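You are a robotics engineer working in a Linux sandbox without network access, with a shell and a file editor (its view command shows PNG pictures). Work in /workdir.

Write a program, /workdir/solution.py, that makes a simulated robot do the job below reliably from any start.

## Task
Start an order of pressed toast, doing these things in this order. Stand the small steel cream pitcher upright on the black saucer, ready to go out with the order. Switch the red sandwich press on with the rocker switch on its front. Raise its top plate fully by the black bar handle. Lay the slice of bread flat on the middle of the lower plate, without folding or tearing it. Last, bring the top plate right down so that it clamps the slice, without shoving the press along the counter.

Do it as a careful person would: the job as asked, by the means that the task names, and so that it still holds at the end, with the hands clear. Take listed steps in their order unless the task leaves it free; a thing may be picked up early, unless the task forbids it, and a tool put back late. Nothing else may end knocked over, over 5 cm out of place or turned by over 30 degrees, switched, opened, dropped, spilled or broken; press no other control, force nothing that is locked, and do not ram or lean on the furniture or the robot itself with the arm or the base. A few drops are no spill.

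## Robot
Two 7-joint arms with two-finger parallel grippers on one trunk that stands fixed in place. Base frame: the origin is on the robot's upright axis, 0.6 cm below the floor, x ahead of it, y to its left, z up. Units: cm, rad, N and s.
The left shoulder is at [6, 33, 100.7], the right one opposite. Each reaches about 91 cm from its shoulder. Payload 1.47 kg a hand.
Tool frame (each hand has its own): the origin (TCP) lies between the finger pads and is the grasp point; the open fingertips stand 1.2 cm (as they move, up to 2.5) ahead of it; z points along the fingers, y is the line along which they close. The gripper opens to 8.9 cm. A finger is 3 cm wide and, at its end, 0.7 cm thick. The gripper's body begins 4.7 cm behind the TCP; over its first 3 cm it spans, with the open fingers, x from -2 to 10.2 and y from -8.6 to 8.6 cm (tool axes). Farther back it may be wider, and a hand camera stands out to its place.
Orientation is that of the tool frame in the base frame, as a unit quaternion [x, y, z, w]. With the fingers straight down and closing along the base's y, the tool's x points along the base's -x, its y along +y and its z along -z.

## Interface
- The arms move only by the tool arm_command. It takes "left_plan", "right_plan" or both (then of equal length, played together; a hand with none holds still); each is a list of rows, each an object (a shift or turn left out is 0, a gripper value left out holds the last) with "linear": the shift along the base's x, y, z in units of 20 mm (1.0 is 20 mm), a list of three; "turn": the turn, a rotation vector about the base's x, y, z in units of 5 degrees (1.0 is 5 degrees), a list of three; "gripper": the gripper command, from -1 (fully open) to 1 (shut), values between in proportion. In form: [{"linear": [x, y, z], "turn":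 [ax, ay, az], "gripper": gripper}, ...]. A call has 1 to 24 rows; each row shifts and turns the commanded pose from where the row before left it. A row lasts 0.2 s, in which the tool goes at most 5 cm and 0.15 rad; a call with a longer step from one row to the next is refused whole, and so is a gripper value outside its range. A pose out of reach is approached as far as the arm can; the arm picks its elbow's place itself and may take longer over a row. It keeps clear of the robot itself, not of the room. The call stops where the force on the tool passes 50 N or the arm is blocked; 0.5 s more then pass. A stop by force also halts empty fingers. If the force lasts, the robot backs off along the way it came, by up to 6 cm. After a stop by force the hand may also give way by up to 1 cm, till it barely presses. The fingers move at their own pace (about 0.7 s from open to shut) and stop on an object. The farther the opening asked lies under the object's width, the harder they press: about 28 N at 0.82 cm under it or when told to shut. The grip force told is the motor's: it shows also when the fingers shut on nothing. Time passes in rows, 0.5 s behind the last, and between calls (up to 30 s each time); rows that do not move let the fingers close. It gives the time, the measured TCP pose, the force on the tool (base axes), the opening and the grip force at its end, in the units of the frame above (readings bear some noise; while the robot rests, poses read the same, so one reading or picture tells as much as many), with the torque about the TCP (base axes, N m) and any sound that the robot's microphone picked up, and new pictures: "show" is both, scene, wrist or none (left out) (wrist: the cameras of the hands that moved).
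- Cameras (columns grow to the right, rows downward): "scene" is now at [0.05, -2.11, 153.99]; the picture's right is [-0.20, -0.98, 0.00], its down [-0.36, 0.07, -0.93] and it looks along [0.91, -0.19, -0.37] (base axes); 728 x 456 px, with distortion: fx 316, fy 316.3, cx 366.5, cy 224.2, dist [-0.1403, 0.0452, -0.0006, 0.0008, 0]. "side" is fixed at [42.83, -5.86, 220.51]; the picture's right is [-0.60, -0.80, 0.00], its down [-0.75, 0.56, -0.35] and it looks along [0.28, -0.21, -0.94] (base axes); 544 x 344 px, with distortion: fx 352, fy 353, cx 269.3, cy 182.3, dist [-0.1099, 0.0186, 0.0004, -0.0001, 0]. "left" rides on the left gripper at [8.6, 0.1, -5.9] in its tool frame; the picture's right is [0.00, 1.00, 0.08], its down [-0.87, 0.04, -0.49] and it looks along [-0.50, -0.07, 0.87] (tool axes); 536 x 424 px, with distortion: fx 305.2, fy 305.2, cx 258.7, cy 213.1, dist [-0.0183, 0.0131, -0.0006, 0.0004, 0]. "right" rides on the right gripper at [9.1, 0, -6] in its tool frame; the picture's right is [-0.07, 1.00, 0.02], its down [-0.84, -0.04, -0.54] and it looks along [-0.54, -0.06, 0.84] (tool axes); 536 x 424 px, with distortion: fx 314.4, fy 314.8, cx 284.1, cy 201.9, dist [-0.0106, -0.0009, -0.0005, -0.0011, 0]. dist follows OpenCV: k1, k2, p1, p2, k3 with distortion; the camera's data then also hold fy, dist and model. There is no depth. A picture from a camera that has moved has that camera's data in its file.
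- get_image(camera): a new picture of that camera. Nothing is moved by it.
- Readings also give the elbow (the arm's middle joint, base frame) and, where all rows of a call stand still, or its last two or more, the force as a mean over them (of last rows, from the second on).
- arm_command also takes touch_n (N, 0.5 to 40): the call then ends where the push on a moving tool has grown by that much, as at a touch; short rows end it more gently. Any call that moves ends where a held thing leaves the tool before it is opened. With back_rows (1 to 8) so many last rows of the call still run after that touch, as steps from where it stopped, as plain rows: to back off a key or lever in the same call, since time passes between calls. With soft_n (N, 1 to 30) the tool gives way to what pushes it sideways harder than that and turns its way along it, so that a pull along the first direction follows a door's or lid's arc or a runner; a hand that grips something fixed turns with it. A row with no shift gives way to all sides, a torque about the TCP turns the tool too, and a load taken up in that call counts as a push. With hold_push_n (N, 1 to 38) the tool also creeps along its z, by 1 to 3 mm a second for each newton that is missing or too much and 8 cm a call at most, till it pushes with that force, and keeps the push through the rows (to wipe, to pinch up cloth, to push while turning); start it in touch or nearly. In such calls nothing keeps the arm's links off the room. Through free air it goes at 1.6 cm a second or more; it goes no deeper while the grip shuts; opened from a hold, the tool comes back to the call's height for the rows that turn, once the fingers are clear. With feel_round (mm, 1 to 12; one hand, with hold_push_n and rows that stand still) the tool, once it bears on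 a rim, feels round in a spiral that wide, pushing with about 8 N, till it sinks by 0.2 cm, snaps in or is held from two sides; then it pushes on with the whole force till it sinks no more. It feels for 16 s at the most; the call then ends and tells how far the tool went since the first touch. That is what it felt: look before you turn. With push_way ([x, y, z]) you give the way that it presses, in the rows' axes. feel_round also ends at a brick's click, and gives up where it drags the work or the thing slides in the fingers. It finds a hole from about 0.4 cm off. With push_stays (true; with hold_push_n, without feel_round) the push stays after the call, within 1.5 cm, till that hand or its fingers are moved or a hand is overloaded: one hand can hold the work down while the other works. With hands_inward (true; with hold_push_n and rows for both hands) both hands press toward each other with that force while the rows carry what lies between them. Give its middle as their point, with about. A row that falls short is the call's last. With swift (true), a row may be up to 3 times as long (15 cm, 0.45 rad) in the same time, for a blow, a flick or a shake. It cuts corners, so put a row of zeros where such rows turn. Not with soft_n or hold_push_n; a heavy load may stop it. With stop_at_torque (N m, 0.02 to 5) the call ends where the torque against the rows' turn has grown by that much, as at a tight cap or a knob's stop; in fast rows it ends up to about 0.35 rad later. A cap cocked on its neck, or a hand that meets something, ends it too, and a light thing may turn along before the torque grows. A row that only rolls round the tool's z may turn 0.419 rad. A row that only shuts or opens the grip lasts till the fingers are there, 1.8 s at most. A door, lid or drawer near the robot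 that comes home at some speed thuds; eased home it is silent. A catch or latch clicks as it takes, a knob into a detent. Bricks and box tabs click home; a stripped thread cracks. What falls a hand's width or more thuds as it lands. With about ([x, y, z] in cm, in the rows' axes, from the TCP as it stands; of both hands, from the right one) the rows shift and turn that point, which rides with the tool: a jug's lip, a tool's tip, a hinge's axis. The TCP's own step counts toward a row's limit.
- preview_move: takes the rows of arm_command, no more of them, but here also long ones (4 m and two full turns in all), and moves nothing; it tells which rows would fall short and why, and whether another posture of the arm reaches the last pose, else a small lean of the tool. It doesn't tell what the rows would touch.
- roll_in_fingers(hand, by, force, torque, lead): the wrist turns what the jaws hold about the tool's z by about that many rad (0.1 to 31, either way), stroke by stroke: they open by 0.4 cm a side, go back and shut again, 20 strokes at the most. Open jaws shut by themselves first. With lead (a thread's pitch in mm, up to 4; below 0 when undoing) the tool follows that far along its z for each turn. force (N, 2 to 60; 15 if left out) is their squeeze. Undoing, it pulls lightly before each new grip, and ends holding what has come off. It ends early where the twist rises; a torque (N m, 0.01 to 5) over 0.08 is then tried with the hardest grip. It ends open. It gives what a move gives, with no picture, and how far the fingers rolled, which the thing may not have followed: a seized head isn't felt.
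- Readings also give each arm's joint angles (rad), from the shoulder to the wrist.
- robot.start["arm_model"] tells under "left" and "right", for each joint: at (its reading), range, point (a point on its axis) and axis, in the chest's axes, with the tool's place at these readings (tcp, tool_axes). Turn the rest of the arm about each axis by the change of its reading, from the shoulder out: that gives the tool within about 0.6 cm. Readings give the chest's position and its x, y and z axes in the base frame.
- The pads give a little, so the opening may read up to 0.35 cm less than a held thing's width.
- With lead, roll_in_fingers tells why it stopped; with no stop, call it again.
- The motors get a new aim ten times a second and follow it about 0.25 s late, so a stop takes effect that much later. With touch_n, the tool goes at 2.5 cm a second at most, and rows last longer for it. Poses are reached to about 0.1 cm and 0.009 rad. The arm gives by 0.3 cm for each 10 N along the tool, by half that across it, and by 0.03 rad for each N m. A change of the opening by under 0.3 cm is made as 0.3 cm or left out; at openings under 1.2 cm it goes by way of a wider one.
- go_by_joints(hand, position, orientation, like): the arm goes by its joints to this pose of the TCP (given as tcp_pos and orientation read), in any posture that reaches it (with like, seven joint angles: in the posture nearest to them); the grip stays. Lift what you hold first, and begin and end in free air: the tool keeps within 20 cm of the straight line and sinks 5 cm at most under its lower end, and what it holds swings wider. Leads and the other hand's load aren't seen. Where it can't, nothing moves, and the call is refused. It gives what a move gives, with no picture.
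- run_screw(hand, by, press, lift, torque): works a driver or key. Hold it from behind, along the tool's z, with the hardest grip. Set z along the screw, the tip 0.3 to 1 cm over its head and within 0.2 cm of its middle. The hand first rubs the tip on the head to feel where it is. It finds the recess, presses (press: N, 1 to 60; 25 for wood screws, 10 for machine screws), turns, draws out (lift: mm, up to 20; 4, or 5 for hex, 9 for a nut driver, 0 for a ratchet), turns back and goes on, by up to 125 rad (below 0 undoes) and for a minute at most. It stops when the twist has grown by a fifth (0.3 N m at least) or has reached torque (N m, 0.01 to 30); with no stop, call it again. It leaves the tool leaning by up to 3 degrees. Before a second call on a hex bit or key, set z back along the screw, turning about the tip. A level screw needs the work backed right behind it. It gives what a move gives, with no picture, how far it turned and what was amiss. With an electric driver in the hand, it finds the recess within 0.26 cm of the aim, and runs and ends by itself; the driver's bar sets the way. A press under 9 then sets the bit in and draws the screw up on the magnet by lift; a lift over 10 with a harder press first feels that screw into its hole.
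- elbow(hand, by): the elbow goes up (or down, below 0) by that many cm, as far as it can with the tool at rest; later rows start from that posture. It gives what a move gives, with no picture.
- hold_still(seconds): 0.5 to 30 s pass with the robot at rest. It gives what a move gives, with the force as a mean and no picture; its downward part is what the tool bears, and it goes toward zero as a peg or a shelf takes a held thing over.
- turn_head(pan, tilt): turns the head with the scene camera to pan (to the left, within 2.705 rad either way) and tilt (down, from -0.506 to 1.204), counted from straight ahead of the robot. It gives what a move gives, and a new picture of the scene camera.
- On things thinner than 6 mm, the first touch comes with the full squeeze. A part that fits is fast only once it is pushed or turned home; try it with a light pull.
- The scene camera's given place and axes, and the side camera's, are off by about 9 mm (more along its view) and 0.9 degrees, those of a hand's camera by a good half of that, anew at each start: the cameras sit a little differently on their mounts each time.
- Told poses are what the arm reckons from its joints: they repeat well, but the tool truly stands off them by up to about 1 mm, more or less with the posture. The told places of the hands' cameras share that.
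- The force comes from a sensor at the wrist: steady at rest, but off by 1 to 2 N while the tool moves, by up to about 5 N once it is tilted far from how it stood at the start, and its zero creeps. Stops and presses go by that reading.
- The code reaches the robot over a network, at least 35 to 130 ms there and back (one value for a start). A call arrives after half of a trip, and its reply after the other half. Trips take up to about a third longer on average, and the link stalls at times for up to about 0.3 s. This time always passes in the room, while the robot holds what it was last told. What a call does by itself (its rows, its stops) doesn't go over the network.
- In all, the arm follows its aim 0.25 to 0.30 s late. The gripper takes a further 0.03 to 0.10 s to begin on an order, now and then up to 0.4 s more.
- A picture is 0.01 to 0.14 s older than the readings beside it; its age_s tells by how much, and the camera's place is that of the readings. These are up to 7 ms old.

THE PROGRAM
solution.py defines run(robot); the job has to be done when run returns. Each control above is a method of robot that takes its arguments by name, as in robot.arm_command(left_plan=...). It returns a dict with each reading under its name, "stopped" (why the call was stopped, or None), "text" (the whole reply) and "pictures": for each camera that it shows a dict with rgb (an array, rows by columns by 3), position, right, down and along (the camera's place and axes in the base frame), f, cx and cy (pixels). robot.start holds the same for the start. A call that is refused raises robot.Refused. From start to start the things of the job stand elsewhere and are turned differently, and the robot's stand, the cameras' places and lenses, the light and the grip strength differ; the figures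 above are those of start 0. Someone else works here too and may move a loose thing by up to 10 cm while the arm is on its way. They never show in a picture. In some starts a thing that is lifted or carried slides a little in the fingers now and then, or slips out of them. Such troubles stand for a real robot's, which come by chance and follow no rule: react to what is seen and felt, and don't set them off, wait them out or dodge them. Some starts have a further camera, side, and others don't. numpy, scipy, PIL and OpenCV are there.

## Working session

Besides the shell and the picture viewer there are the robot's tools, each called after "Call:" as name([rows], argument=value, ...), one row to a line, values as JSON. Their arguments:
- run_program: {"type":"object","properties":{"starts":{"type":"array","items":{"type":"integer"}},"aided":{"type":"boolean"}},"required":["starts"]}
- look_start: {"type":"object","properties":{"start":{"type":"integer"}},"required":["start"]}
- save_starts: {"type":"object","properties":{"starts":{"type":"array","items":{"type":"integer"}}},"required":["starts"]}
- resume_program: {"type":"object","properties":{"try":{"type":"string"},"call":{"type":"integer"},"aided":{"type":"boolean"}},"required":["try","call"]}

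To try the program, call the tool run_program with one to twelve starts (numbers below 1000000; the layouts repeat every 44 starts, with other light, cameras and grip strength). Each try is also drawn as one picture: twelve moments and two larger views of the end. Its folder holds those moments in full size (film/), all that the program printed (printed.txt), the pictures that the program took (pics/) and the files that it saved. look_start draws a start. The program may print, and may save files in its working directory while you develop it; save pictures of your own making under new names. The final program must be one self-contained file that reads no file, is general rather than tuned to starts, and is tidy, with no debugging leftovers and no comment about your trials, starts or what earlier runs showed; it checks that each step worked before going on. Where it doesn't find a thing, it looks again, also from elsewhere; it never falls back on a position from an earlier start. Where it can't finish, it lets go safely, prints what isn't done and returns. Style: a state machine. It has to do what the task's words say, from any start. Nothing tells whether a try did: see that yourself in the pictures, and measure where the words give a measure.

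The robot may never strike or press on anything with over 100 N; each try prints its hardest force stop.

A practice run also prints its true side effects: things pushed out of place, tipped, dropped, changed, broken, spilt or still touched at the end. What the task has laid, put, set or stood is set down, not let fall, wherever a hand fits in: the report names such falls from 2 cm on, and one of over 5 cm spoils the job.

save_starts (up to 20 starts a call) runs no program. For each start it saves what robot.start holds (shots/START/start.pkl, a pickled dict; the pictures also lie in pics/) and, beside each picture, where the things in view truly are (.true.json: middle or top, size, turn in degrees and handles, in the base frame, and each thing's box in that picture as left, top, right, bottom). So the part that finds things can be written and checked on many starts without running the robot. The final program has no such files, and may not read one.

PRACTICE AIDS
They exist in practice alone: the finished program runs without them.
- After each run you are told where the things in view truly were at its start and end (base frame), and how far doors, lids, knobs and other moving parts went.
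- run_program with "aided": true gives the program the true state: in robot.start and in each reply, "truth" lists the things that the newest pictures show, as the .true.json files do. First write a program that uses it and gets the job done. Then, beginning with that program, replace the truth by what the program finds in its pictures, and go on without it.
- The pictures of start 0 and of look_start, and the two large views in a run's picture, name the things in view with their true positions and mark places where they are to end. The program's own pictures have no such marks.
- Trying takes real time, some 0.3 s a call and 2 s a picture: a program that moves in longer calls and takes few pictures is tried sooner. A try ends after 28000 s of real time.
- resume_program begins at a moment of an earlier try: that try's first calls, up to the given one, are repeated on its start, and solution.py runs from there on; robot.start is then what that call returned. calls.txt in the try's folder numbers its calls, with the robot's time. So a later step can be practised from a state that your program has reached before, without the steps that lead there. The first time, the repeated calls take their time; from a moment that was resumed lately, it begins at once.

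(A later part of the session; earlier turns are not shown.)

```bash
cd /workdir && wc -l src/*.py dev/*.py && cat mk.sh ed.py && cat src/h_job.py
```

```text
   83 src/a_geom.py
  102 src/b_arm.py
  117 src/c_world.py
  250 src/d_body.py
  157 src/e_view.py
  146 src/f_find.py
   43 src/g_eyes.py
  510 src/h_job.py
   30 dev/aid.py
   54 dev/base.py
   27 dev/cam.py
   61 dev/dbg.py
   23 dev/e1.py
   34 dev/e2.py
   11 dev/e3.py
   36 dev/e4.py
   22 dev/e5.py
   25 dev/e6.py
   18 dev/e7.py
   20 dev/e8.py
 1769 total
#!/bin/bash
cd /workdir; for f in src/*.py; do cat $f | sed -e :a -e '/^\n*$/{$d;N;ba' -e '}'; echo; echo; done > solution.py; cat dev/dbg.py "$@" >> solution.py; python3 -m py_compile solution.py; date
def rep(f,a,b,n=1):
    f='/workdir/'+(f if '.' in f else __import__('glob').glob('/workdir/src/'+f+'_*')[0][9:]); s=open(f).read()
    assert s.count(a)>=1 and (n==0 or s.count(a)==n),(f,s.count(a),a[:60]); open(f,'w').write(s.replace(a,b))
def cut(f,a,z,b):
    """replace from a up to (not including) z"""
    f='/workdir/'+(f if '.' in f else __import__('glob').glob('/workdir/src/'+f+'_*')[0][9:]); s=open(f).read()
    assert s.count(a)==1,(f,s.count(a),a); i=s.index(a); j=s.index(z,i+len(a)) if z else len(s); open(f,'w').write(s[:i]+b+s[j:])
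# ---------------------------------------------------------------- the job

HAND_CAMERA = np.array([8.8, 0.0, -6.0])
SHUT_TIPS = np.array([(x, y, lead(0) - 0.1) for x in (-1.4, 1.4) for y in (-0.6, 0.6)])
PITCHER_FREE, PITCHER_HELD, CARRIED = 8.5, 5.2, SAUCER_HEIGHT + 1.5
BAR_FREE, BAR_CAGED, BAR_HELD = 4.2, 2.7, 1.8
BREAD_PUSHED, BREAD_FREE, BREAD_HELD, BREAD_LOOSE = 4.5, 4.0, 0.8, 2.2
OVERHANG = 3.2


def by_lower_tip(tip, heading, pitch, roll, opening):
    """The pose of a hand on its side whose lower finger has the end of its pad at that point."""
    axes = tool_frame(heading, pitch, roll)
    return tip - axes @ (0, np.sign(roll) * opening / 2, lead(opening)), axes


def in_sight(eye, target, solids):
    line = target + np.linspace(0.1, 1, 20)[:, None] * (eye - target)
    return all(solid(line).min() > 0.4 for solid in solids.values())


def apart(a, b):
    return float(np.linalg.norm((a.at - b.at)[:2]))


def around(place, far, step):
    return place.at + grid((-far, far), (-far, far), step)


class Job:
    """The state machine. A check state looks at how a step stands, and names either the state that
    works at it or the next step's check. After the work, done or given up, the same check comes again."""

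    STEPS = ("the pitcher is not on the saucer", "the press is not switched on", "the top plate was not raised",
             "the slice is not on the lower plate", "the top plate is not down on the slice")
    PATIENCE = 8

    def __init__(self, robot):
        self.body = Body(robot)
        self.eyes = Eyes(self.body)
        self.kitchen = Kitchen()
        self.gaze = np.array(robot.start["head pan, tilt"])
        self.visits = collections.Counter()
        self.done = 0

    def run(self):
        state = check = self.survey
        state = check = resumed(self) or state #DBG
        while state and self.visits[state] < self.PATIENCE:
            self.visits[state] += 1
            entered(self,state) #DBG
            if state not in (self.move_pitcher, self.slide_to_edge, self.lay_slice, self.centre_slice):
                check = state
            try:
                state = state()
            except (Trouble, self.body.robot.Refused) as trouble:
                print(f"{state.__name__}: {trouble}")
                state = check
                if troubled(): return #DBG
        if state:
            print("Not done: " + "; ".join(self.STEPS[self.done:]) + ".")
        else:
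            print("Done: the pitcher is on the saucer, and the press is on and shut on the slice.")

    # ------------------------------------------------------------ looking

    def overview(self):
        """Pictures from the head, with the arms out of the way: straight at the work first, then round it."""
        if self.body.busy:
            self.body.park(self.kitchen.solids())
        for aside in ((0, 0), (0.35, 0), (-0.35, 0), (0, 0.3)):
            there = np.abs(self.gaze + aside - self.body.now["head pan, tilt"]).max() < 0.03
            yield self.eyes.head(None if there else self.gaze + aside)

    def seek(self, name, find, enough):
        for view in self.overview():
            place = find(view)
            found(name,place) #DBG
            if place.score > enough:
                return place
        raise Trouble(f"the {name} is not to be seen")

    def look_at(self, target, distance, hands=HANDS):
        """A picture from a hand's camera, from well above the target."""
        ways = []
        for aside, down, farther in itertools.product(range(-90, 91, 15), (80, 70, 60, 50), (0, 5)):
            heading = self.kitchen.counter.yaw + aside
            axes = tool_frame(heading, down - 22)
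            eye = target - (distance + farther) * tool_frame(heading, down)[:, 2]
            ways.append((abs(aside) / 200 + abs(down - 72) / 30 + farther / 30, [(eye - axes @ HAND_CAMERA, axes)], (aside, down)))
        return self.eyes.hand(self.body.choose(ways, [(OPEN, self.kitchen.solids(), ())], hands)[0])

    def beside_press(self, depth, along, step):
        """Spots on the counter: so far in from its edge, and so far to the left of the press."""
        counter = self.kitchen.counter
        return counter.world(grid(depth, counter.local(self.kitchen.press.world(PLATE))[1] + np.array(along), step))

    def find_obstacles(self, view):
        kitchen = self.kitchen
        kitchen.kettle = find_kettle(view, self.beside_press((30, 52), (20, 70), 1.5))
        bowl = locate(view, bowl_shape, self.beside_press((3, 35), (-55, -18), 1), 0.8)
        kitchen.bowl = bowl if bowl.score > 0.4 else None
        found('kettle',kitchen.kettle); found('bowl',bowl) #DBG

    def find_saucer(self, view, spots=None):
        spots = self.beside_press((2, 42), (15, 75), 1.2) if spots is None else spots
        spots[:, 2] = self.kitchen.height
        return locate(view, saucer_shape, spots, 0.8)

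    def find_pitcher(self, view, spots=None):
        """The pitcher stands on the counter or, somewhat higher, on the saucer."""
        spots = self.beside_press((2, 45), (12, 70), 0.7) if spots is None else spots
        spots[:, 2] = self.kitchen.height + SAUCER_FLOOR * (np.linalg.norm((spots - self.kitchen.saucer.at)[:, :2], axis=1) < 6)
        pitcher = locate(view, pitcher_shape, spots, 0.5)
        pitcher.yaw = find_ear(view, pitcher)
        pitcher.axes = turn(UP, pitcher.yaw)
        return pitcher

    def find_bread(self, view, spots=None):
        """The slice lies on the counter or on the lower plate."""
        spots = self.beside_press((-1, 40), (-15, 65), 1.1) if spots is None else spots
        spots[:, 2] = self.kitchen.height + PLATE[2] * self.over_plate(spots)
        bread = locate(view, bread_shape, spots, 0.7, np.arange(0, 180, 22.5), (3, 3, 0, 15))
        return measure_bread(view, bread) if bread.score > 0.3 else bread

    def over_plate(self, points):
        return (np.abs(self.kitchen.press.local(points) - PLATE)[..., :2] < (11, 15)).all(-1)

    def measure_press(self, free_height=0.0):
        press = self.kitchen.press
        view = self.look_at(press.world((-17, 0, 10)), 32)
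        press = locate(view, press_shape, around(press, 12, 1.2), 1, press.yaw + np.arange(-24, 25, 6), (3, 3, free_height, 10))
        found('press',press) #DBG
        if press.score < 0.5:
            raise Trouble("the hand's camera does not find the press")
        return press

    # ------------------------------------------------------------ states

    def survey(self):
        """Finds the press and the room round it, and takes the arms out of the head's view."""
        kitchen = self.kitchen
        for view in self.overview():
            press = find_press(view)
            counter = find_counter(view, press)
            found('press',press); found('counter',counter) #DBG
            if press.score > 0.3 and counter.score > 0.4:
                break
        else:
            raise Trouble("the press is not to be seen")
        kitchen.press, kitchen.counter = press, counter
        self.find_obstacles(view)
        kitchen.saucer = self.find_saucer(view)
        for hand in HANDS:
            self.body.settle(hand, kitchen.solids(), view.at, self.beside_press((0, 61), (-35, 56), 30))
        sight = self.beside_press((20, 21), (12, 13), 1)[0] - view.at
        self.gaze = np.array([np.arctan2(sight[1], sight[0]), np.arcsin(-unit(sight)[2]) - 0.1])
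        return self.align

    def align(self):
        """Measures the press with a hand's camera, and corrects the head's camera by it."""
        kitchen, eyes = self.kitchen, self.eyes
        eyes.as_seen = eyes.as_it_is
        view = next(self.overview())
        seen = kitchen.press = find_press(view)
        found('press',seen) #DBG
        kitchen.counter = find_counter(view, seen)
        self.find_obstacles(view)
        press = self.measure_press(free_height=2.0)
        if apart(press, seen) > 5:
            raise Trouble("the cameras disagree about the press")
        eyes.as_seen, eyes.as_it_is, kitchen.press = seen, press, press
        eyes.correct(view)
        kitchen.counter = find_counter(view, press)
        self.find_obstacles(view)
        kitchen.saucer = self.find_saucer(view)
        kitchen.pitcher, kitchen.bread = self.find_pitcher(view), self.find_bread(view)
        return self.feel_counter

    def feel_counter(self):
        """Touches the counter's top and its front edge, at a free spot near the slice."""
        kitchen, body, counter = self.kitchen, self.body, self.kitchen.counter
        slice_x, slice_y, _ = counter.local(kitchen.bread.at)
        inward, ways = counter.axes[:, 0], []
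        for along, aside, pitch, roll in itertools.product(range(-36, 37, 6), (-30, 0, 30), (50, 65), (90, -90)):
            if np.hypot(along, slice_x - 2.5) > 12:
                axes = tool_frame(counter.yaw + aside, pitch, roll)
                tips = SHUT_TIPS @ axes.T
                foremost = (tips @ inward).max() * inward + tips[:, 2].min() * UP
                poses = [(counter.world((x, slice_y + along, z)) - foremost, axes)
                         for x, z in ((1, 8), (2.5, 1.2), (-2, 1.2), (-2, -1.6), (-2, 8))]
                ways.append((abs(along) / 40 + abs(aside) / 100, poses, (along, aside, pitch)))
        hand, poses, _ = body.choose(ways, [(0, kitchen.solids(), ())] * 5)
        try:
            body.move(hand, poses[1:2], step=2)
            top = self.touch(hand, -UP, 2.4)
            body.move(hand, poses[1:4], step=1.5)
            edge = self.touch(hand, inward, 4)
            body.move(hand, poses[3:4])
        finally:
            body.glide(hand, poses[4:])
        rise = top[2] - kitchen.height
        print('   felt',top[2],rise,counter.local(edge)) #DBG
        if rise > 0.7:
            kitchen.bread = self.seek("slice", self.find_bread, 0.5)
            raise Trouble("something lay under the fingers")
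        counter.at = counter.world((counter.local(edge)[0], 0, rise))
        kitchen.press = Place(kitchen.press.at + rise * UP, kitchen.press.yaw)
        return self.check_pitcher

    def touch(self, hand, way, far):
        """Goes that way with shut fingers till they touch; gives their leading corner."""
        body = self.body
        if not body.glide(hand, body.shifted(hand, far * way), step=0.17, touch_n=2.5):
            raise Trouble("the fingers touched nothing")
        position, axes = body.pose(hand)
        tips = position + SHUT_TIPS @ axes.T
        return tips[(tips @ way).argmax()]

    def check_pitcher(self):
        """Measures saucer and pitcher from above; the pitcher has to stand upright in the saucer's middle."""
        kitchen = self.kitchen
        if min(kitchen.saucer.score, kitchen.pitcher.score) < 0.35:
            kitchen.saucer = self.seek("saucer", self.find_saucer, 0.35)
            kitchen.pitcher = self.seek("pitcher", self.find_pitcher, 0.35)
        view = self.look_at((kitchen.saucer.at + kitchen.pitcher.at) / 2 + 5 * UP, 24 + apart(kitchen.saucer, kitchen.pitcher) / 3)
        kitchen.saucer = self.find_saucer(view, around(kitchen.saucer, 11, 0.8))
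        kitchen.pitcher = self.find_pitcher(view, around(kitchen.pitcher, 11, 0.5))
        found('saucer',kitchen.saucer); found('pitcher',kitchen.pitcher) #DBG
        if min(kitchen.saucer.score, kitchen.pitcher.score) < 0.35:
            raise Trouble("the hand's camera does not find both pitcher and saucer")
        if apart(kitchen.saucer, kitchen.pitcher) > 1.6:
            return self.move_pitcher
        self.done = 1
        return self.switch_on

    def pitcher_ways(self):
        """Ways to take the pitcher beside its ear, draw it out along the press and stand it on the saucer."""
        kitchen, pitcher, saucer, ways = self.kitchen, self.kitchen.pitcher, self.kitchen.saucer, []
        out = (kitchen.height + CARRIED - pitcher.at[2]) * UP - min(apart(pitcher, saucer) / 4, 6) * kitchen.press.axes[:, 0]
        for aside, pitch, height in itertools.product(range(-90, 91, 6), range(30, 91, 7), (6.6, 7.4, 8.2, 9.0)):
            axes = tool_frame(kitchen.counter.yaw + aside, pitch)
            start, end, back = pitcher.at + height * UP, saucer.at + (height + SAUCER_FLOOR) * UP, (10 - height) * UP - 5 * axes[:, 2]
            stops = (start + back, start, start + UP, start + out, saucer.at + (height + CARRIED) * UP, end, end + back)
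            ear = abs(level(pitcher.yaw) @ axes[:, 1])
            ways.append((abs(pitch - 45) / 100 + 3 * ear ** 12 + (height - 6.6) / 2, [(stop, axes) for stop in stops], (aside, pitch, height)))
        solids, others = kitchen.solids(), kitchen.solids(without=("pitcher", "ear"))
        return ways, ([(PITCHER_FREE, solids, ()), (PITCHER_FREE, solids, ("pitcher",))]
                      + [(2 * PITCHER_RIM, others, ())] * 4 + [(PITCHER_FREE, others, ())])

    def move_pitcher(self):
        """Carries the pitcher low over the counter, and sets it down by touch."""
        kitchen, body, pitcher, saucer = self.kitchen, self.body, self.kitchen.pitcher, self.kitchen.saucer
        hand, (above, at, raised, out, over, _, _), _ = body.choose(*self.pitcher_ways())
        seen = self.find_pitcher(self.eyes.hand(hand), around(pitcher, 3, 0.4))
        found('pitcher',seen) #DBG
        if seen.score < 0.3 or apart(seen, pitcher) > 0.9:
            raise Trouble("the pitcher is not where it was")
        if body.glide(hand, [at], step=0.5, touch_n=5):
            body.glide(hand, [above])
            raise Trouble("the fingers met something on the way to the pitcher")
        body.grip(hand, PITCHER_HELD)
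        try:
            self.check_hold(hand, 5.8, 7.8)
            body.move(hand, [raised, out, over], step=1.2)
            self.check_hold(hand, 5.8, 7.8)
            view = self.eyes.hand(hand, empty=False)
            view.hide(saucer.at + (CARRIED + np.array([2.5, 5, 7.5]))[:, None] * UP, [4.2] * 3)
            seen = self.find_saucer(view, around(saucer, 3, 0.6))
            found('saucer',seen) #DBG
            if seen.score < 0.15 or apart(seen, saucer) > 1.0:
                body.move(hand, [out, raised], step=1.2)
                raise Trouble("the saucer is not where it was")
        finally:
            if body.opening(hand) > 5.8:
                body.glide(hand, body.shifted(hand, -(CARRIED + 0.5) * UP), step=0.2, touch_n=3)
            pitcher.at = np.r_[body.pose(hand)[0][:2], kitchen.height + SAUCER_FLOOR]
            body.grip(hand, PITCHER_FREE)
            body.glide(hand, body.shifted(hand, above[0] - at[0]), step=1.2)
        return self.check_pitcher

    def check_hold(self, hand, least, most):
        if not least < self.body.opening(hand) < most:
            raise Trouble("the fingers do not hold what they should")

    def switch_on(self):
        """Pushes the lower half of the rocker with the corner of a fingertip, harder each time, till the lamp is lit."""
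        kitchen, body = self.kitchen, self.body
        press = kitchen.press = self.measure_press()
        inward, solids, ways = press.axes[:, 0], kitchen.solids(), []
        screens = {name: solids[name] for name in ("bar", "right stay", "left stay", "top plate")}
        for aside, pitch, roll in itertools.product(range(-60, 61, 10), range(20, 51, 5), range(-120, 121, 15)):
            axes = tool_frame(press.yaw + aside, pitch, roll)
            tips = SHUT_TIPS @ axes.T
            second, first = np.argsort(tips @ inward)[-2:]
            touching = press.world(ROCKER) - tips[first]
            away = touching - inward - 7 * axes[:, 2]
            if (tips[first] - tips[second]) @ inward > 0.3 and in_sight(away + axes @ HAND_CAMERA, press.world(LAMP), screens):
                ways.append((0, [(away, axes), (touching - 0.6 * inward, axes), (touching + 0.2 * inward, axes)], (aside, pitch, roll)))
        hand, poses, _ = body.choose(ways, [(0, solids, ())] + [(0, solids, ("press",))] * 2)
        for push in (4, 8, 13, 19, 27, 36, None):
            if lamp_is_lit(self.eyes.hand(hand), press):
                self.done = 2
                return self.raise_plate
            if push:
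                body.move(hand, poses[1:2], step=1.5)
                body.glide(hand, body.shifted(hand, (1.2 + push / 30) * inward), step=0.08, touch_n=push)
                print('   pushed',push,body.force(hand)@press.axes,(body.pose(hand)[0]-poses[2][0])@press.axes) #DBG
                body.move(hand, poses[1::-1])
        raise Trouble("the lamp does not light")

    def bar_pose(self, angle, side, low, high, roll, skew, short):
        """The pose of a hand that has one finger under the bar and one over it."""
        press = self.kitchen.press
        axes = tool_frame(press.yaw, low + (high - low) * angle / FULLY_RAISED, roll) @ turn((0, 1, 0), skew)
        return press.world(swung(BAR + (0, side, 0), angle)) - np.interp(angle, (45, 60), (0.5, short)) * axes[:, 2], axes

    def bar_ways(self, start, end):
        """Ways to take the bar at one angle of the top plate and to bring it to another, and their stages."""
        angles, ways = np.linspace(start, end, 5), []
        for style in itertools.product((0, -5, 5), (20, 35, 50), (-15, 0, 10, 25, 40), (90, -90), (0, -10, 10, -20, 20, -40, 40), (0.5, 1.4)):
            side, low, high, _, skew, short = style
            poses = [self.bar_pose(angle, *style) for angle in angles]
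            before, after = [(position - 7 * axes[:, 2], axes) for position, axes in (poses[0], poses[-1])]
            ways.append(((low - high + abs(skew) + 3 * abs(side)) / 100 + 2 * short, [before, *poses, after], style))
        solids = self.kitchen.solids
        return ways, ([(BAR_FREE, solids(start), ()), (BAR_FREE, solids(start), ("bar",))]
                      + [(BAR_CAGED, solids(max(a, b)), ("bar",)) for a, b in zip(angles, angles[1:])]
                      + [(BAR_FREE, solids(end), ("bar",))])

    def swing_plate(self, start, end):
        """Swings the top plate by its bar: loosely caged where its weight bears on the lower finger, held above that."""
        body = self.body
        hand, poses, style = body.choose(*self.bar_ways(start, end))

        def arc(to):
            now = min(np.arange(0, 100.5, 0.5), key=lambda a: np.linalg.norm(self.bar_pose(a, *style)[0] - body.aim[hand][0]))
            print('   arc',round(now,1),body.force(hand)@self.kitchen.press.axes@turn((0,1,0),now),body.opening(hand)) #DBG
            return [self.bar_pose(angle, *style) for angle in np.linspace(now, to, int(abs(to - now) / 2.6) + 2)[1:]]

        try:
            body.move(hand, poses[1:2], step=0.5, touch_n=6)
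            body.grip(hand, BAR_HELD)
            self.check_hold(hand, 1.95, 2.6)
            for a, b in ((start, 60), (60, end)):
                body.grip(hand, BAR_HELD if max(a, b) > 60 else BAR_CAGED)
                if body.glide(hand, arc(b)):
                    body.glide(hand, arc(RESTING))
                    raise Trouble("the top plate did not swing freely")
            arc(end) #DBG
        finally:
            body.grip(hand, BAR_FREE)
            body.glide(hand, body.shifted(hand, -7 * body.aim[hand][1][:, 2]), step=1.5)
        self.kitchen.raised = FULLY_RAISED * (end > start)

    def see_plate(self):
        """Tells from the head how far the top plate stands raised."""
        view, kitchen = next(self.overview()), self.kitchen
        fits = {angle: refine(view, lambda v, p: press_shape(v, p, angle)[angle > 0:], kitchen.press, 1.5, (1, 1, 1, 0)).score
                for angle in (0.0, FULLY_RAISED)}
        print('   plate',fits) #DBG
        kitchen.raised = max(fits, key=fits.get)

    def raise_plate(self):
        """Past the upright the plate leans back onto its stop, should the arm not reach all the way."""
        end = next((end for end in (99.5, 95, 91) if self.body.plan(*self.bar_ways(0, end))), 88)
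        self.swing_plate(0, end)
        self.see_plate()
        if not self.kitchen.raised:
            raise Trouble("the top plate does not stand open")
        self.done = 3
        return self.check_slice

    def check_slice(self):
        """Measures the slice from above; it has to lie spread out in the middle of the lower plate."""
        kitchen = self.kitchen
        if kitchen.bread.score < 0.5:
            kitchen.bread = self.seek("slice", self.find_bread, 0.5)
        bread = kitchen.bread = self.find_bread(self.look_at(kitchen.bread.at, 26), around(kitchen.bread, 11, 0.9))
        found('slice',bread) #DBG
        if bread.score < 0.5:
            raise Trouble("the hand's camera does not find the slice")
        if not self.over_plate(bread.at):
            return self.slide_to_edge
        if apart(bread, Place(kitchen.press.world(PLATE))) > 1.6:
            return self.centre_slice
        self.done = 4
        return self.lower_plate

    def slide(self, goals, forward):
        """Slides the slice to one of these (cost, place) with two fingertips resting on it that far ahead of its middle."""
        kitchen, body, bread = self.kitchen, self.body, self.kitchen.bread
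        solids, ways = kitchen.solids(), []

        def poses_for(start, goal, heading, pitch):
            spin = turn(UP, wrap(start.yaw - goal.yaw, 180))
            axes = tool_frame(heading, pitch)
            offset = forward + (BREAD_THICKNESS - 0.25 + 1.2 * cos(pitch)) * UP - lead(BREAD_PUSHED) * axes[:, 2]
            first, last = (start.at + spin @ offset, spin @ axes), (goal.at + offset, axes)
            return [(first[0] - 12 * first[1][:, 2], first[1]), first, last, (last[0] - 12 * axes[:, 2], axes)]

        for (cost, goal), heading, pitch in itertools.product(goals, kitchen.counter.yaw + np.arange(-180, 180, 30), (90, 75, 60)):
            ways.append((cost + (90 - pitch) / 20 + abs(sin(heading - kitchen.counter.yaw)), poses_for(bread, goal, heading, pitch), (goal, heading, pitch)))
        hand, _, style = body.choose(ways, [(BREAD_PUSHED, solids, ("counter", "press"))] * 4)
        seen = self.find_bread(self.eyes.hand(hand), around(bread, 5, 0.8))
        found('slice',seen) #DBG
        if seen.score < 0.5 or apart(seen, bread) > 2.5 or abs(wrap(seen.yaw - bread.yaw, 90)) > 20:
            raise Trouble("the slice is not where it was")
        poses = poses_for(Place(seen.at, bread.yaw + wrap(seen.yaw - bread.yaw, 90)), *style)
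        try:
            body.move(hand, [poses[0], (poses[1][0] + 1.5 * UP, poses[1][1])], step=2.5)
            body.move(hand, poses[1:3], step=1, swing=0.1)
            print('   slid',body.force(hand)) #DBG
        finally:
            body.glide(hand, body.shifted(hand, UP) + body.shifted(hand, poses[3][0] - poses[2][0]), step=2.5)
        kitchen.bread = self.find_bread(self.eyes.hand(hand), around(style[0], 5, 0.8))
        found('slice',kitchen.bread) #DBG
        if kitchen.bread.score < 0.5 or apart(kitchen.bread, style[0]) > 1.5:
            raise Trouble("the slice did not follow the fingers")

    def carry_ways(self, bread):
        """Ways to pinch the slice where it overhangs the edge and to lay it on the plate, and their stages."""
        kitchen, counter = self.kitchen, self.kitchen.counter
        depth, along, _ = counter.local(bread.at)
        half = bread.half[int(abs(wrap(bread.yaw - counter.yaw, 180)) > 45)]
        ways = []
        for aside, pitch, roll, turned in itertools.product(range(-45, 46, 15), (20, 25, 30), (90, -90), range(-75, 76, 15)):
            heading, laying = counter.yaw + aside, kitchen.press.yaw + turned
            ahead, onward, under = level(heading), level(laying), (0.1 + 3.2 * sin(pitch)) * UP
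            tip = counter.world((-0.25 - 1.5 * abs(sin(aside)), along - 2.5 * sin(aside), 0))
            middle = (bread.at - tip) @ turn(UP, heading) + (0.4, 0, 0)
            free = middle[0] + half * (1 + 0.3 * abs(sin(2 * aside)))
            far_edge = kitchen.press.world(PLATE) - turn(UP, laying) @ middle + free * onward

            def lowered(slope, opening=BREAD_HELD, shift=0):
                return by_lower_tip(far_edge + free * (sin(slope) * UP - cos(slope) * onward) + shift,
                                    laying, np.interp(slope, (6, 68), (39, 55)), roll, opening)

            poses = [by_lower_tip(tip - 4 * ahead + 8 * UP, heading, 35, roll, BREAD_FREE),
                     by_lower_tip(tip - 4.5 * ahead - under, heading, pitch, roll, BREAD_FREE),
                     by_lower_tip(tip - under, heading, pitch, roll, BREAD_FREE),
                     by_lower_tip(tip + 0.5 * UP, heading, pitch, roll, BREAD_HELD),
                     by_lower_tip(tip + (free + 1.5) * UP + 3.5 * ahead, heading, 60, roll, BREAD_HELD),
                     by_lower_tip(tip + (free + 8) * UP + 9 * counter.axes[:, 0], heading, 58, roll, BREAD_HELD),
                     lowered(68, shift=2.5 * UP), lowered(68), lowered(48), lowered(27), lowered(6),
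                     lowered(6, BREAD_LOOSE), lowered(6, BREAD_LOOSE, -3.5 * onward), lowered(6, BREAD_LOOSE, 8 * UP - 6.5 * onward)]
            ways.append(((aside / 25) ** 2 + abs(pitch - 22) / 30 + abs(turned - aside) / 150, poses, (aside, pitch, roll, turned)))
        solids = kitchen.solids()
        return ways, ([(BREAD_FREE, solids, ("counter",))] * 3 + [(BREAD_HELD, solids, ("counter", "press"))] * 8
                      + [(BREAD_LOOSE, solids, ("press",))] * 3)

    def slide_to_edge(self):
        """The slice is too limp to be taken across; it is slid partly over the edge, to be taken by its faces."""
        kitchen, counter = self.kitchen, self.kitchen.counter
        bread, solids, goals = kitchen.bread, kitchen.solids(), []
        for along, side in itertools.product((0, -3, 3, -6, 6), (0, 1)):
            goal = Place(counter.world((bread.half[side] - OVERHANG, counter.local(bread.at)[1] + along, 0)), counter.yaw + 90 * side)
            goal.half, spin = bread.half, wrap(goal.yaw - bread.yaw, 180)
            crusts = np.array([Place(bread.at + part * (goal.at - bread.at), bread.yaw + part * spin).world(slab(UP, bread.half, 1.5))
                               for part in np.linspace(0.2, 1, 9)])
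            gap = min(solids[name](crusts).min() for name in ("press", "saucer"))
            plans = self.body.plan(*self.carry_ways(goal)) if abs(spin) < 60 else []
            if plans:
                goals.append((plans[0][0] + abs(along) / 20 + abs(spin) / 60 + 2 * np.exp(-gap), goal))
        self.slide(goals, 1.0 * counter.axes[:, 0])
        return self.lay_slice

    def lay_slice(self):
        """Pinches the overhang, lifts the slice till it hangs, lands its far edge on the plate and lowers the rest."""
        kitchen, body = self.kitchen, self.body
        hand, poses, _ = body.choose(*self.carry_ways(kitchen.bread))
        seen = self.find_bread(self.eyes.hand(hand), around(kitchen.bread, 4, 0.8))
        found('slice',seen) #DBG
        if seen.score < 0.5 or apart(seen, kitchen.bread) > 1.5:
            raise Trouble("the slice is not where it was")
        try:
            body.move(hand, poses[1:2], step=1.5)
            body.glide(hand, poses[2:3], step=0.5, touch_n=4)
            peek(self,hand,'under') #DBG
            body.glide(hand, poses[3:4], step=0.6, opening=BREAD_HELD)
            body.grip(hand, BREAD_HELD)
            peek(self,hand,'shut') #DBG
            body.move(hand, poses[4:5], step=1, swing=0.08)
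            peek(self,hand,'up') #DBG
            body.move(hand, poses[5:7], step=2)
            peek(self,hand,'over') #DBG
            kitchen.bread.at = kitchen.press.world(PLATE)
            body.move(hand, poses[7:11], step=0.8)
        finally:
            loosen, draw, lift = np.diff([pose[0] for pose in poses[10:]], axis=0)
            body.glide(hand, body.shifted(hand, loosen), opening=BREAD_LOOSE)
            body.glide(hand, body.shifted(hand, draw), step=0.6)
            body.glide(hand, body.shifted(hand, lift), step=2)
        return self.check_slice

    def centre_slice(self):
        self.slide([(0, Place(self.kitchen.press.world(PLATE), self.kitchen.bread.yaw))], np.zeros(3))
        return self.check_slice

    def lower_plate(self):
        self.swing_plate(FULLY_RAISED, RESTING)
        self.see_plate()
        if self.kitchen.raised:
            raise Trouble("the top plate still stands open")
        self.done = 5
        return None


def run(robot):
    Job(robot).run()
```

```bash
cd /workdir && cat src/a_geom.py src/b_arm.py src/c_world.py
```

```text
"""Starts an order of pressed toast.

A state machine stands the cream pitcher on the saucer, switches the sandwich
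press on, raises its top plate, lays the slice of bread on the lower plate and
brings the top plate down. Things are found with the head camera, measured with
the hand cameras and by touch, and every move is first tried on a model of the
arms and of what stands around them. Lengths are in cm and forces in N; angles
of tools and things are in degrees, those of joints in rad.
"""
import collections
import itertools

import cv2
import numpy as np
from scipy import ndimage
from scipy.spatial.transform import Rotation

# ---------------------------------------------------------------- geometry

UP = np.array([0.0, 0.0, 1.0])
HANDS = ("left", "right")
OPEN = 8.89
SHOW = False #DBG


def unit(v):
    v = np.asarray(v, float)
    return v / (np.linalg.norm(v, axis=-1, keepdims=True) + 1e-12)


def sin(a):
    return np.sin(np.radians(a))


def cos(a):
    return np.cos(np.radians(a))


def wrap(a, period=360.0):
    return (a + period / 2) % period - period / 2


def xyz(x, y, z):
    return np.stack(np.broadcast_arrays(x, y, z), -1).astype(float)


def level(a):
    """The level unit vector with that heading."""
    return xyz(cos(a), sin(a), 0.0)


def bearing(v):
    return float(np.degrees(np.arctan2(v[1], v[0])))


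def turn(axis, a):
    return Rotation.from_rotvec(np.radians(a) * np.asarray(axis, float)).as_matrix()


def rotvec(R):
    return Rotation.from_matrix(R).as_rotvec()


def tool_frame(heading, pitch, roll=0.0):
    """Fingers along that heading, pitched down; at no roll the camera is on top."""
    z = level(heading) * cos(pitch) - UP * sin(pitch)
    x = level(heading) * sin(pitch) + UP * cos(pitch)
    return np.column_stack([x, np.cross(z, x), z]) @ turn(UP, roll)


def lead(opening):
    """How far the fingertips stand ahead of the TCP at that opening."""
    return np.sqrt(5.5 ** 2 - (opening / 2 - 0.9) ** 2) - 2.99


def between(start, end, step, swing):
    """Poses on the straight way from one (position, axes) to another, the last included."""
    shift, spin = end[0] - start[0], rotvec(end[1] @ start[1].T)
    n = int(max(1, np.ceil(np.linalg.norm(shift) / step), np.ceil(np.linalg.norm(spin) / swing)))
    parts = np.arange(1, n + 1)[:, None] / n
    return list(zip(start[0] + shift * parts, Rotation.from_rotvec(spin * parts).as_matrix() @ start[1]))


# ---------------------------------------------------------------- arm model

# Balls that cover the right arm's links (the left arm is its mirror image): the number of
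# joints that carry the ball, its place from the shoulder with all joints at zero, its radius.
LINK_BALLS = np.array([
    (2, 0, 5, 1, 6.2), (2, 0, 5, 10, 5.8), (2, 0, 1, 17, 5.5), (3, 1.5, 1, 23, 5.5),
    (3, 5.2, 2, 29.3, 5.8), (4, 5.2, -6, 29.3, 5.8), (4, 1.5, -6, 35, 5), (4, -2.5, -3, 41, 5),
    (4, -2.5, 0, 47, 4.6), (5, -2.5, -2.5, 52, 4.8), (5, -2.5, -7, 57, 4.2), (5, -2.5, -6, 63.5, 4.6),
    (6, -2.5, 1, 63.5, 4.8), (6, -9.5, 0, 63, 5), (6, -10.1, 0, 68, 4.4), (6, -10.1, 0, 72.5, 4.4)])
FINGER_BALLS, HAND_BALLS = 24, 47


def hand_balls(opening):
    """Balls (x, y, z, radius) that cover the gripper in its tool frame, the fingers first."""
    y, tip = opening / 2, lead(opening)
    knuckle = (0, np.interp(opening, (0, 3, OPEN), (4.5, 5.9, 7.9)),
               np.interp(opening, (0, 3, OPEN), (-4.5, -5.0, -7.1)), 1.0)
    pad = [(x, y + 0.35, tip - back, 0.4) for x in (-1.2, 0, 1.2) for back in (0.4, 1.9, 3.5)]
    finger = pad + [(0, y + 0.75, tip - back, 0.7) for back in (1.5, 2.7, 3.9)]
    side = [knuckle, (0, y + 1.1, tip - 4.7, 1.1), (0, y + 2.6, tip - 6.2, 1.1), (0, 3.2, -7.2, 2.5),
            (0.8, 2.3, -10.5, 3.0), (-0.8, 2.3, -10.5, 3.0), (0, 4.5, -17, 1.4), (-4.0, 1.0, -9.2, 1.4),
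            (-4.0, 1.0, -11.6, 1.4)]
    middle = [(0, 0, -8, 3.4), (0, 0, -13.5, 4.3), (5.3, 0, -10.8, 1.2), (7.2, 0, -9.5, 1.2), (9.5, 0, -7.6, 2.6)]
    mirror = np.array([1, -1, 1, 1])
    return np.vstack([finger, finger * mirror, side, side * mirror, middle])


class Arm:
    """Kinematics of one arm; all methods work on batches of joint angles."""

    def __init__(self, model, chest):
        self.limits = np.array(model["range"])
        self.points = np.array(model["point"]) + chest
        self.axes = unit(model["axis"])
        self.tcp = np.array(model["tcp"]) + chest
        self.tool = Rotation.from_matrix(np.array(model["tool_axes"]).T).as_matrix()
        spins, shifts = self.links(-np.array([model["at"]]))
        self.points = np.einsum("kij,kj->ki", spins[0, :7], self.points) + shifts[0, :7]
        self.axes = np.einsum("kij,kj->ki", spins[0, :7], self.axes)
        self.tcp, self.tool = spins[0, 7] @ self.tcp + shifts[0, 7], spins[0, 7] @ self.tool
        self.shoulder = self.points[0]
        self.sense = np.sign(self.axes[0, 2])
        self.cover = LINK_BALLS[:, 1:4] * [1, self.sense, 1] + self.shoulder

    def links(self, q):
        spins = np.tile(np.eye(3), (len(q), 8, 1, 1))
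        shifts = np.zeros((len(q), 8, 3))
        for k, (point, axis) in enumerate(zip(self.points, self.axes)):
            K = np.cross(np.eye(3), axis)
            a = q[:, k, None, None]
            spins[:, k + 1] = spins[:, k] @ (np.eye(3) + np.sin(a) * K + (1 - np.cos(a)) * (K @ K))
            shifts[:, k + 1] = shifts[:, k] + (spins[:, k] - spins[:, k + 1]) @ point
        return spins, shifts

    def pose(self, q):
        spins, shifts = self.links(q)
        return spins[:, 7] @ self.tcp + shifts[:, 7], spins[:, 7] @ self.tool

    def follow(self, q, position, axes, rounds=3):
        """Goes to a pose with the least joint motion; gives the joints and what is left of the way."""
        for k in range(rounds + 1):
            spins, shifts = self.links(q)
            tcp = spins[:, 7] @ self.tcp + shifts[:, 7]
            error = np.hstack([(position - tcp) / 30, rotvec(axes @ (spins[:, 7] @ self.tool).transpose(0, 2, 1))])
            if k == rounds:
                return q, 30 * np.linalg.norm(error, axis=1)
            lines = np.einsum("nkij,kj->nki", spins[:, :7], self.axes)
            points = np.einsum("nkij,kj->nki", spins[:, :7], self.points) + shifts[:, :7]
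            J = np.concatenate([np.cross(lines, tcp[:, None] - points) / 30, lines], 2)
            step = (J @ np.linalg.solve(J.transpose(0, 2, 1) @ J + 1e-3 * np.eye(6), error[..., None]))[..., 0]
            step /= np.maximum(1, np.abs(step).max(1, keepdims=True) / 0.4)
            q = np.clip(q + step, self.limits[:, 0] + 0.03, self.limits[:, 1] - 0.03)

    def postures(self, position, axes):
        """Several postures for each of these poses, with the index of the pose that each reaches."""
        seeds = np.array([(swivel, -0.2, -swivel, 1.7, *wrist, 0) for swivel in (-0.9, 0, 0.9)
                          for wrist in ((0, 1.0), (1.5, 1.0), (-1.5, 1.0), (0, -0.7))])
        index = np.repeat(np.arange(len(position)), len(seeds))
        q, position, axes = np.tile(seeds, (len(position), 1)), position[index], axes[index]
        wrist = position - 25 * axes[:, :, 2] - self.shoulder
        q[:, 0] += self.sense * np.arctan2(wrist[:, 1], np.maximum(wrist[:, 0], 5))
        for _ in range(4):
            twist = self.pose(q)[1].transpose(0, 2, 1) @ axes
            roll = np.arctan2(twist[:, 1, 0] - twist[:, 0, 1], twist[:, 0, 0] + twist[:, 1, 1])
            q[:, 6] = wrap(q[:, 6] + self.sense * roll, 2 * np.pi)
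            q, rest = self.follow(q, position, axes, 4)
        return q[rest < 0.05], index[rest < 0.05]

    def slack(self, q):
        """How far the joints are from their stops, and the elbow from straight."""
        return np.minimum(np.minimum(q - self.limits[:, 0], self.limits[:, 1] - q).min(1), q[:, 3] - 0.42)

    def balls(self, q, opening):
        """Centres and radii of the balls that cover gripper and links, in that order."""
        spins, shifts = self.links(q)
        hand = hand_balls(opening)
        link = LINK_BALLS[:, 0].astype(int)
        on_hand = (self.tcp + hand[:, :3] @ self.tool.T) @ spins[:, 7].transpose(0, 2, 1) + shifts[:, 7, None]
        on_links = np.einsum("nkij,kj->nki", spins[:, link], self.cover) + shifts[:, link]
        return np.concatenate([on_hand, on_links], 1), np.r_[hand[:, 3], LINK_BALLS[:, 4]]


# ---------------------------------------------------------------- the things and the room

PITCHER_RIM, PITCHER_BELLY, PITCHER_HEIGHT = 3.2, 3.8, 9.0
SAUCER_RADIUS, SAUCER_HEIGHT, SAUCER_FLOOR = 7.2, 2.1, 0.9
BOWL_RADIUS, BOWL_HEIGHT = 7.5, 4.7
BREAD_THICKNESS = 1.25
KETTLE_RADIUS = 16.6
USUAL_COUNTER_HEIGHT, COUNTER_THICKNESS = 91.3, 3.8
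# The press in its own frame: from the counter under the hinge, x to its back, y to its left.
HINGE = np.array([0.0, 0.0, 7.15])
BAR = np.array([-30.1, 0.0, 8.55])
BAR_RADIUS = 1.1
ROCKER = np.array([-25.67, -11.0, 2.1])
LAMP = np.array([-24.9, -8.6, 2.8])
PLATE = np.array([-14.2, 0.0, 5.9])
FULLY_RAISED, RESTING = 100.0, 1.3


def box(origin, axes, low, high, rounding=0.0):
    """The distance function of a box."""
    middle, half = np.add(low, high) / 2, np.subtract(high, low) / 2 - rounding

    def distance(points):
        out = np.abs((points - origin) @ axes - middle) - half
        return np.linalg.norm(np.maximum(out, 0), axis=-1) + np.minimum(out.max(-1), 0) - rounding
    return distance


def drum(foot, radius, low, high):
    """The distance function of an upright cylinder."""
    def distance(points):
        aside = np.linalg.norm(points[..., :2] - foot[:2], axis=-1) - radius
        above = np.abs(points[..., 2] - foot[2] - (low + high) / 2) - (high - low) / 2
        return np.hypot(np.maximum(aside, 0), np.maximum(above, 0)) + np.minimum(np.maximum(aside, above), 0)
    return distance


def rod(a, b, radius):
    """The distance function of a rod with round ends."""
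    a, along = np.asarray(a, float), np.subtract(b, a)

    def distance(points):
        part = np.clip((points - a) @ along / (along @ along), 0, 1)
        return np.linalg.norm(points - a - part[..., None] * along, axis=-1) - radius
    return distance


class Place:
    """Where a thing stands and how it is turned."""

    def __init__(self, at, yaw=0.0):
        self.at, self.yaw = np.array(at, float), float(yaw)
        self.axes = turn(UP, yaw)
        self.score, self.half = 0.0, None

    def world(self, points):
        return self.at + np.asarray(points, float) @ self.axes.T

    def local(self, points):
        return (np.asarray(points, float) - self.at) @ self.axes


def swung(points, angle):
    """Points of the shut top plate when it is raised by that angle (in the press's frame)."""
    return HINGE + (np.asarray(points, float) - HINGE) @ turn((0, 1, 0), angle).T


class Kitchen:
    """What is known of the room. The counter's place is on its front edge, level with the
    cereal dispenser's left side, with x toward the wall."""

    def __init__(self):
        self.counter = self.press = self.kettle = self.bowl = None
        self.pitcher = self.saucer = self.bread = None
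        self.raised = 0.0

    @property
    def height(self):
        return self.counter.at[2]

    def solids(self, raised=None, without=()):
        """Distance functions of all that the arms keep clear of, by name."""
        raised = self.raised if raised is None else raised
        room, press = (self.counter.at, self.counter.axes), self.press
        top_axes = press.axes @ turn((0, 1, 0), raised)
        handle = press.world(swung([(-25, 10, 9.3), BAR + (0, 10, 0), BAR - (0, 10, 0), (-25, -10, 9.3)], raised))
        solids = {
            "counter": box(*room, (0, -60, -95), (70, 250, 0)),
            "drawers": box(*room, (-17, -60, -95), (5, 250, -4.8)),
            "back wall": box(*room, (60, -60, 0), (99, 250, 150)),
            "shelf": box(*room, (36, 0, 51), (70, 250, 85)),
            "dispenser": box(*room, (27, -60, 0), (70, 2, 150)),
            "side wall": box(*room, (-150, -99, -95), (70, -46, 150)),
            "jam bins": box(*room, (-150, -60, 15), (-4, -33, 33)),
            "side shelf": box(*room, (-150, -60, 40), (2, -28, 150)),
            "back table": box(*room, (-150, -60, -95), (-62, 250, 0)),
            "press": box(press.at, press.axes, (-25.4, -15, -3), (1.5, 15, PLATE[2]), 1.0),
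            "top plate": box(press.world(HINGE), top_axes, (-25.1, -15, -1.0), (0.5, 15, 5.0), 1.0),
            "left stay": rod(*handle[:2], BAR_RADIUS), "bar": rod(*handle[1:3], BAR_RADIUS),
            "right stay": rod(*handle[2:], BAR_RADIUS)}
        if self.kettle:
            solids["kettle"] = drum(self.kettle.at, KETTLE_RADIUS, 0, 36)
            solids["dial"] = box(self.kettle.at, self.kettle.axes, (0, -3, 3), (KETTLE_RADIUS + 2.5, 3, 6.5), 1.0)
            solids["handles"] = box(self.kettle.at, self.kettle.axes, (-6, -19.5, 25), (6, 19.5, 28.5), 1.0)
        if self.bowl:
            solids["bowl"] = drum(self.bowl.at, BOWL_RADIUS, 0, BOWL_HEIGHT)
        if self.pitcher:
            solids["pitcher"] = drum(self.pitcher.at, PITCHER_RIM + 0.2, 0, PITCHER_HEIGHT)
            solids["ear"] = box(self.pitcher.at, self.pitcher.axes, (3, -0.4, 2), (6.9, 0.4, 8.3), 0.4)
        if self.saucer:
            beside = self.counter.local(self.saucer.at)[1]
            solids["saucer"] = drum(self.saucer.at, SAUCER_RADIUS, 0, SAUCER_HEIGHT)
            solids["batter cup"] = box(*room, (4, beside + 10, 0), (70, 250, 12))
            solids["waffle iron"] = box(*room, (10, beside + 22, 0), (70, 250, 24))
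        return {name: solid for name, solid in solids.items() if name not in without}
```

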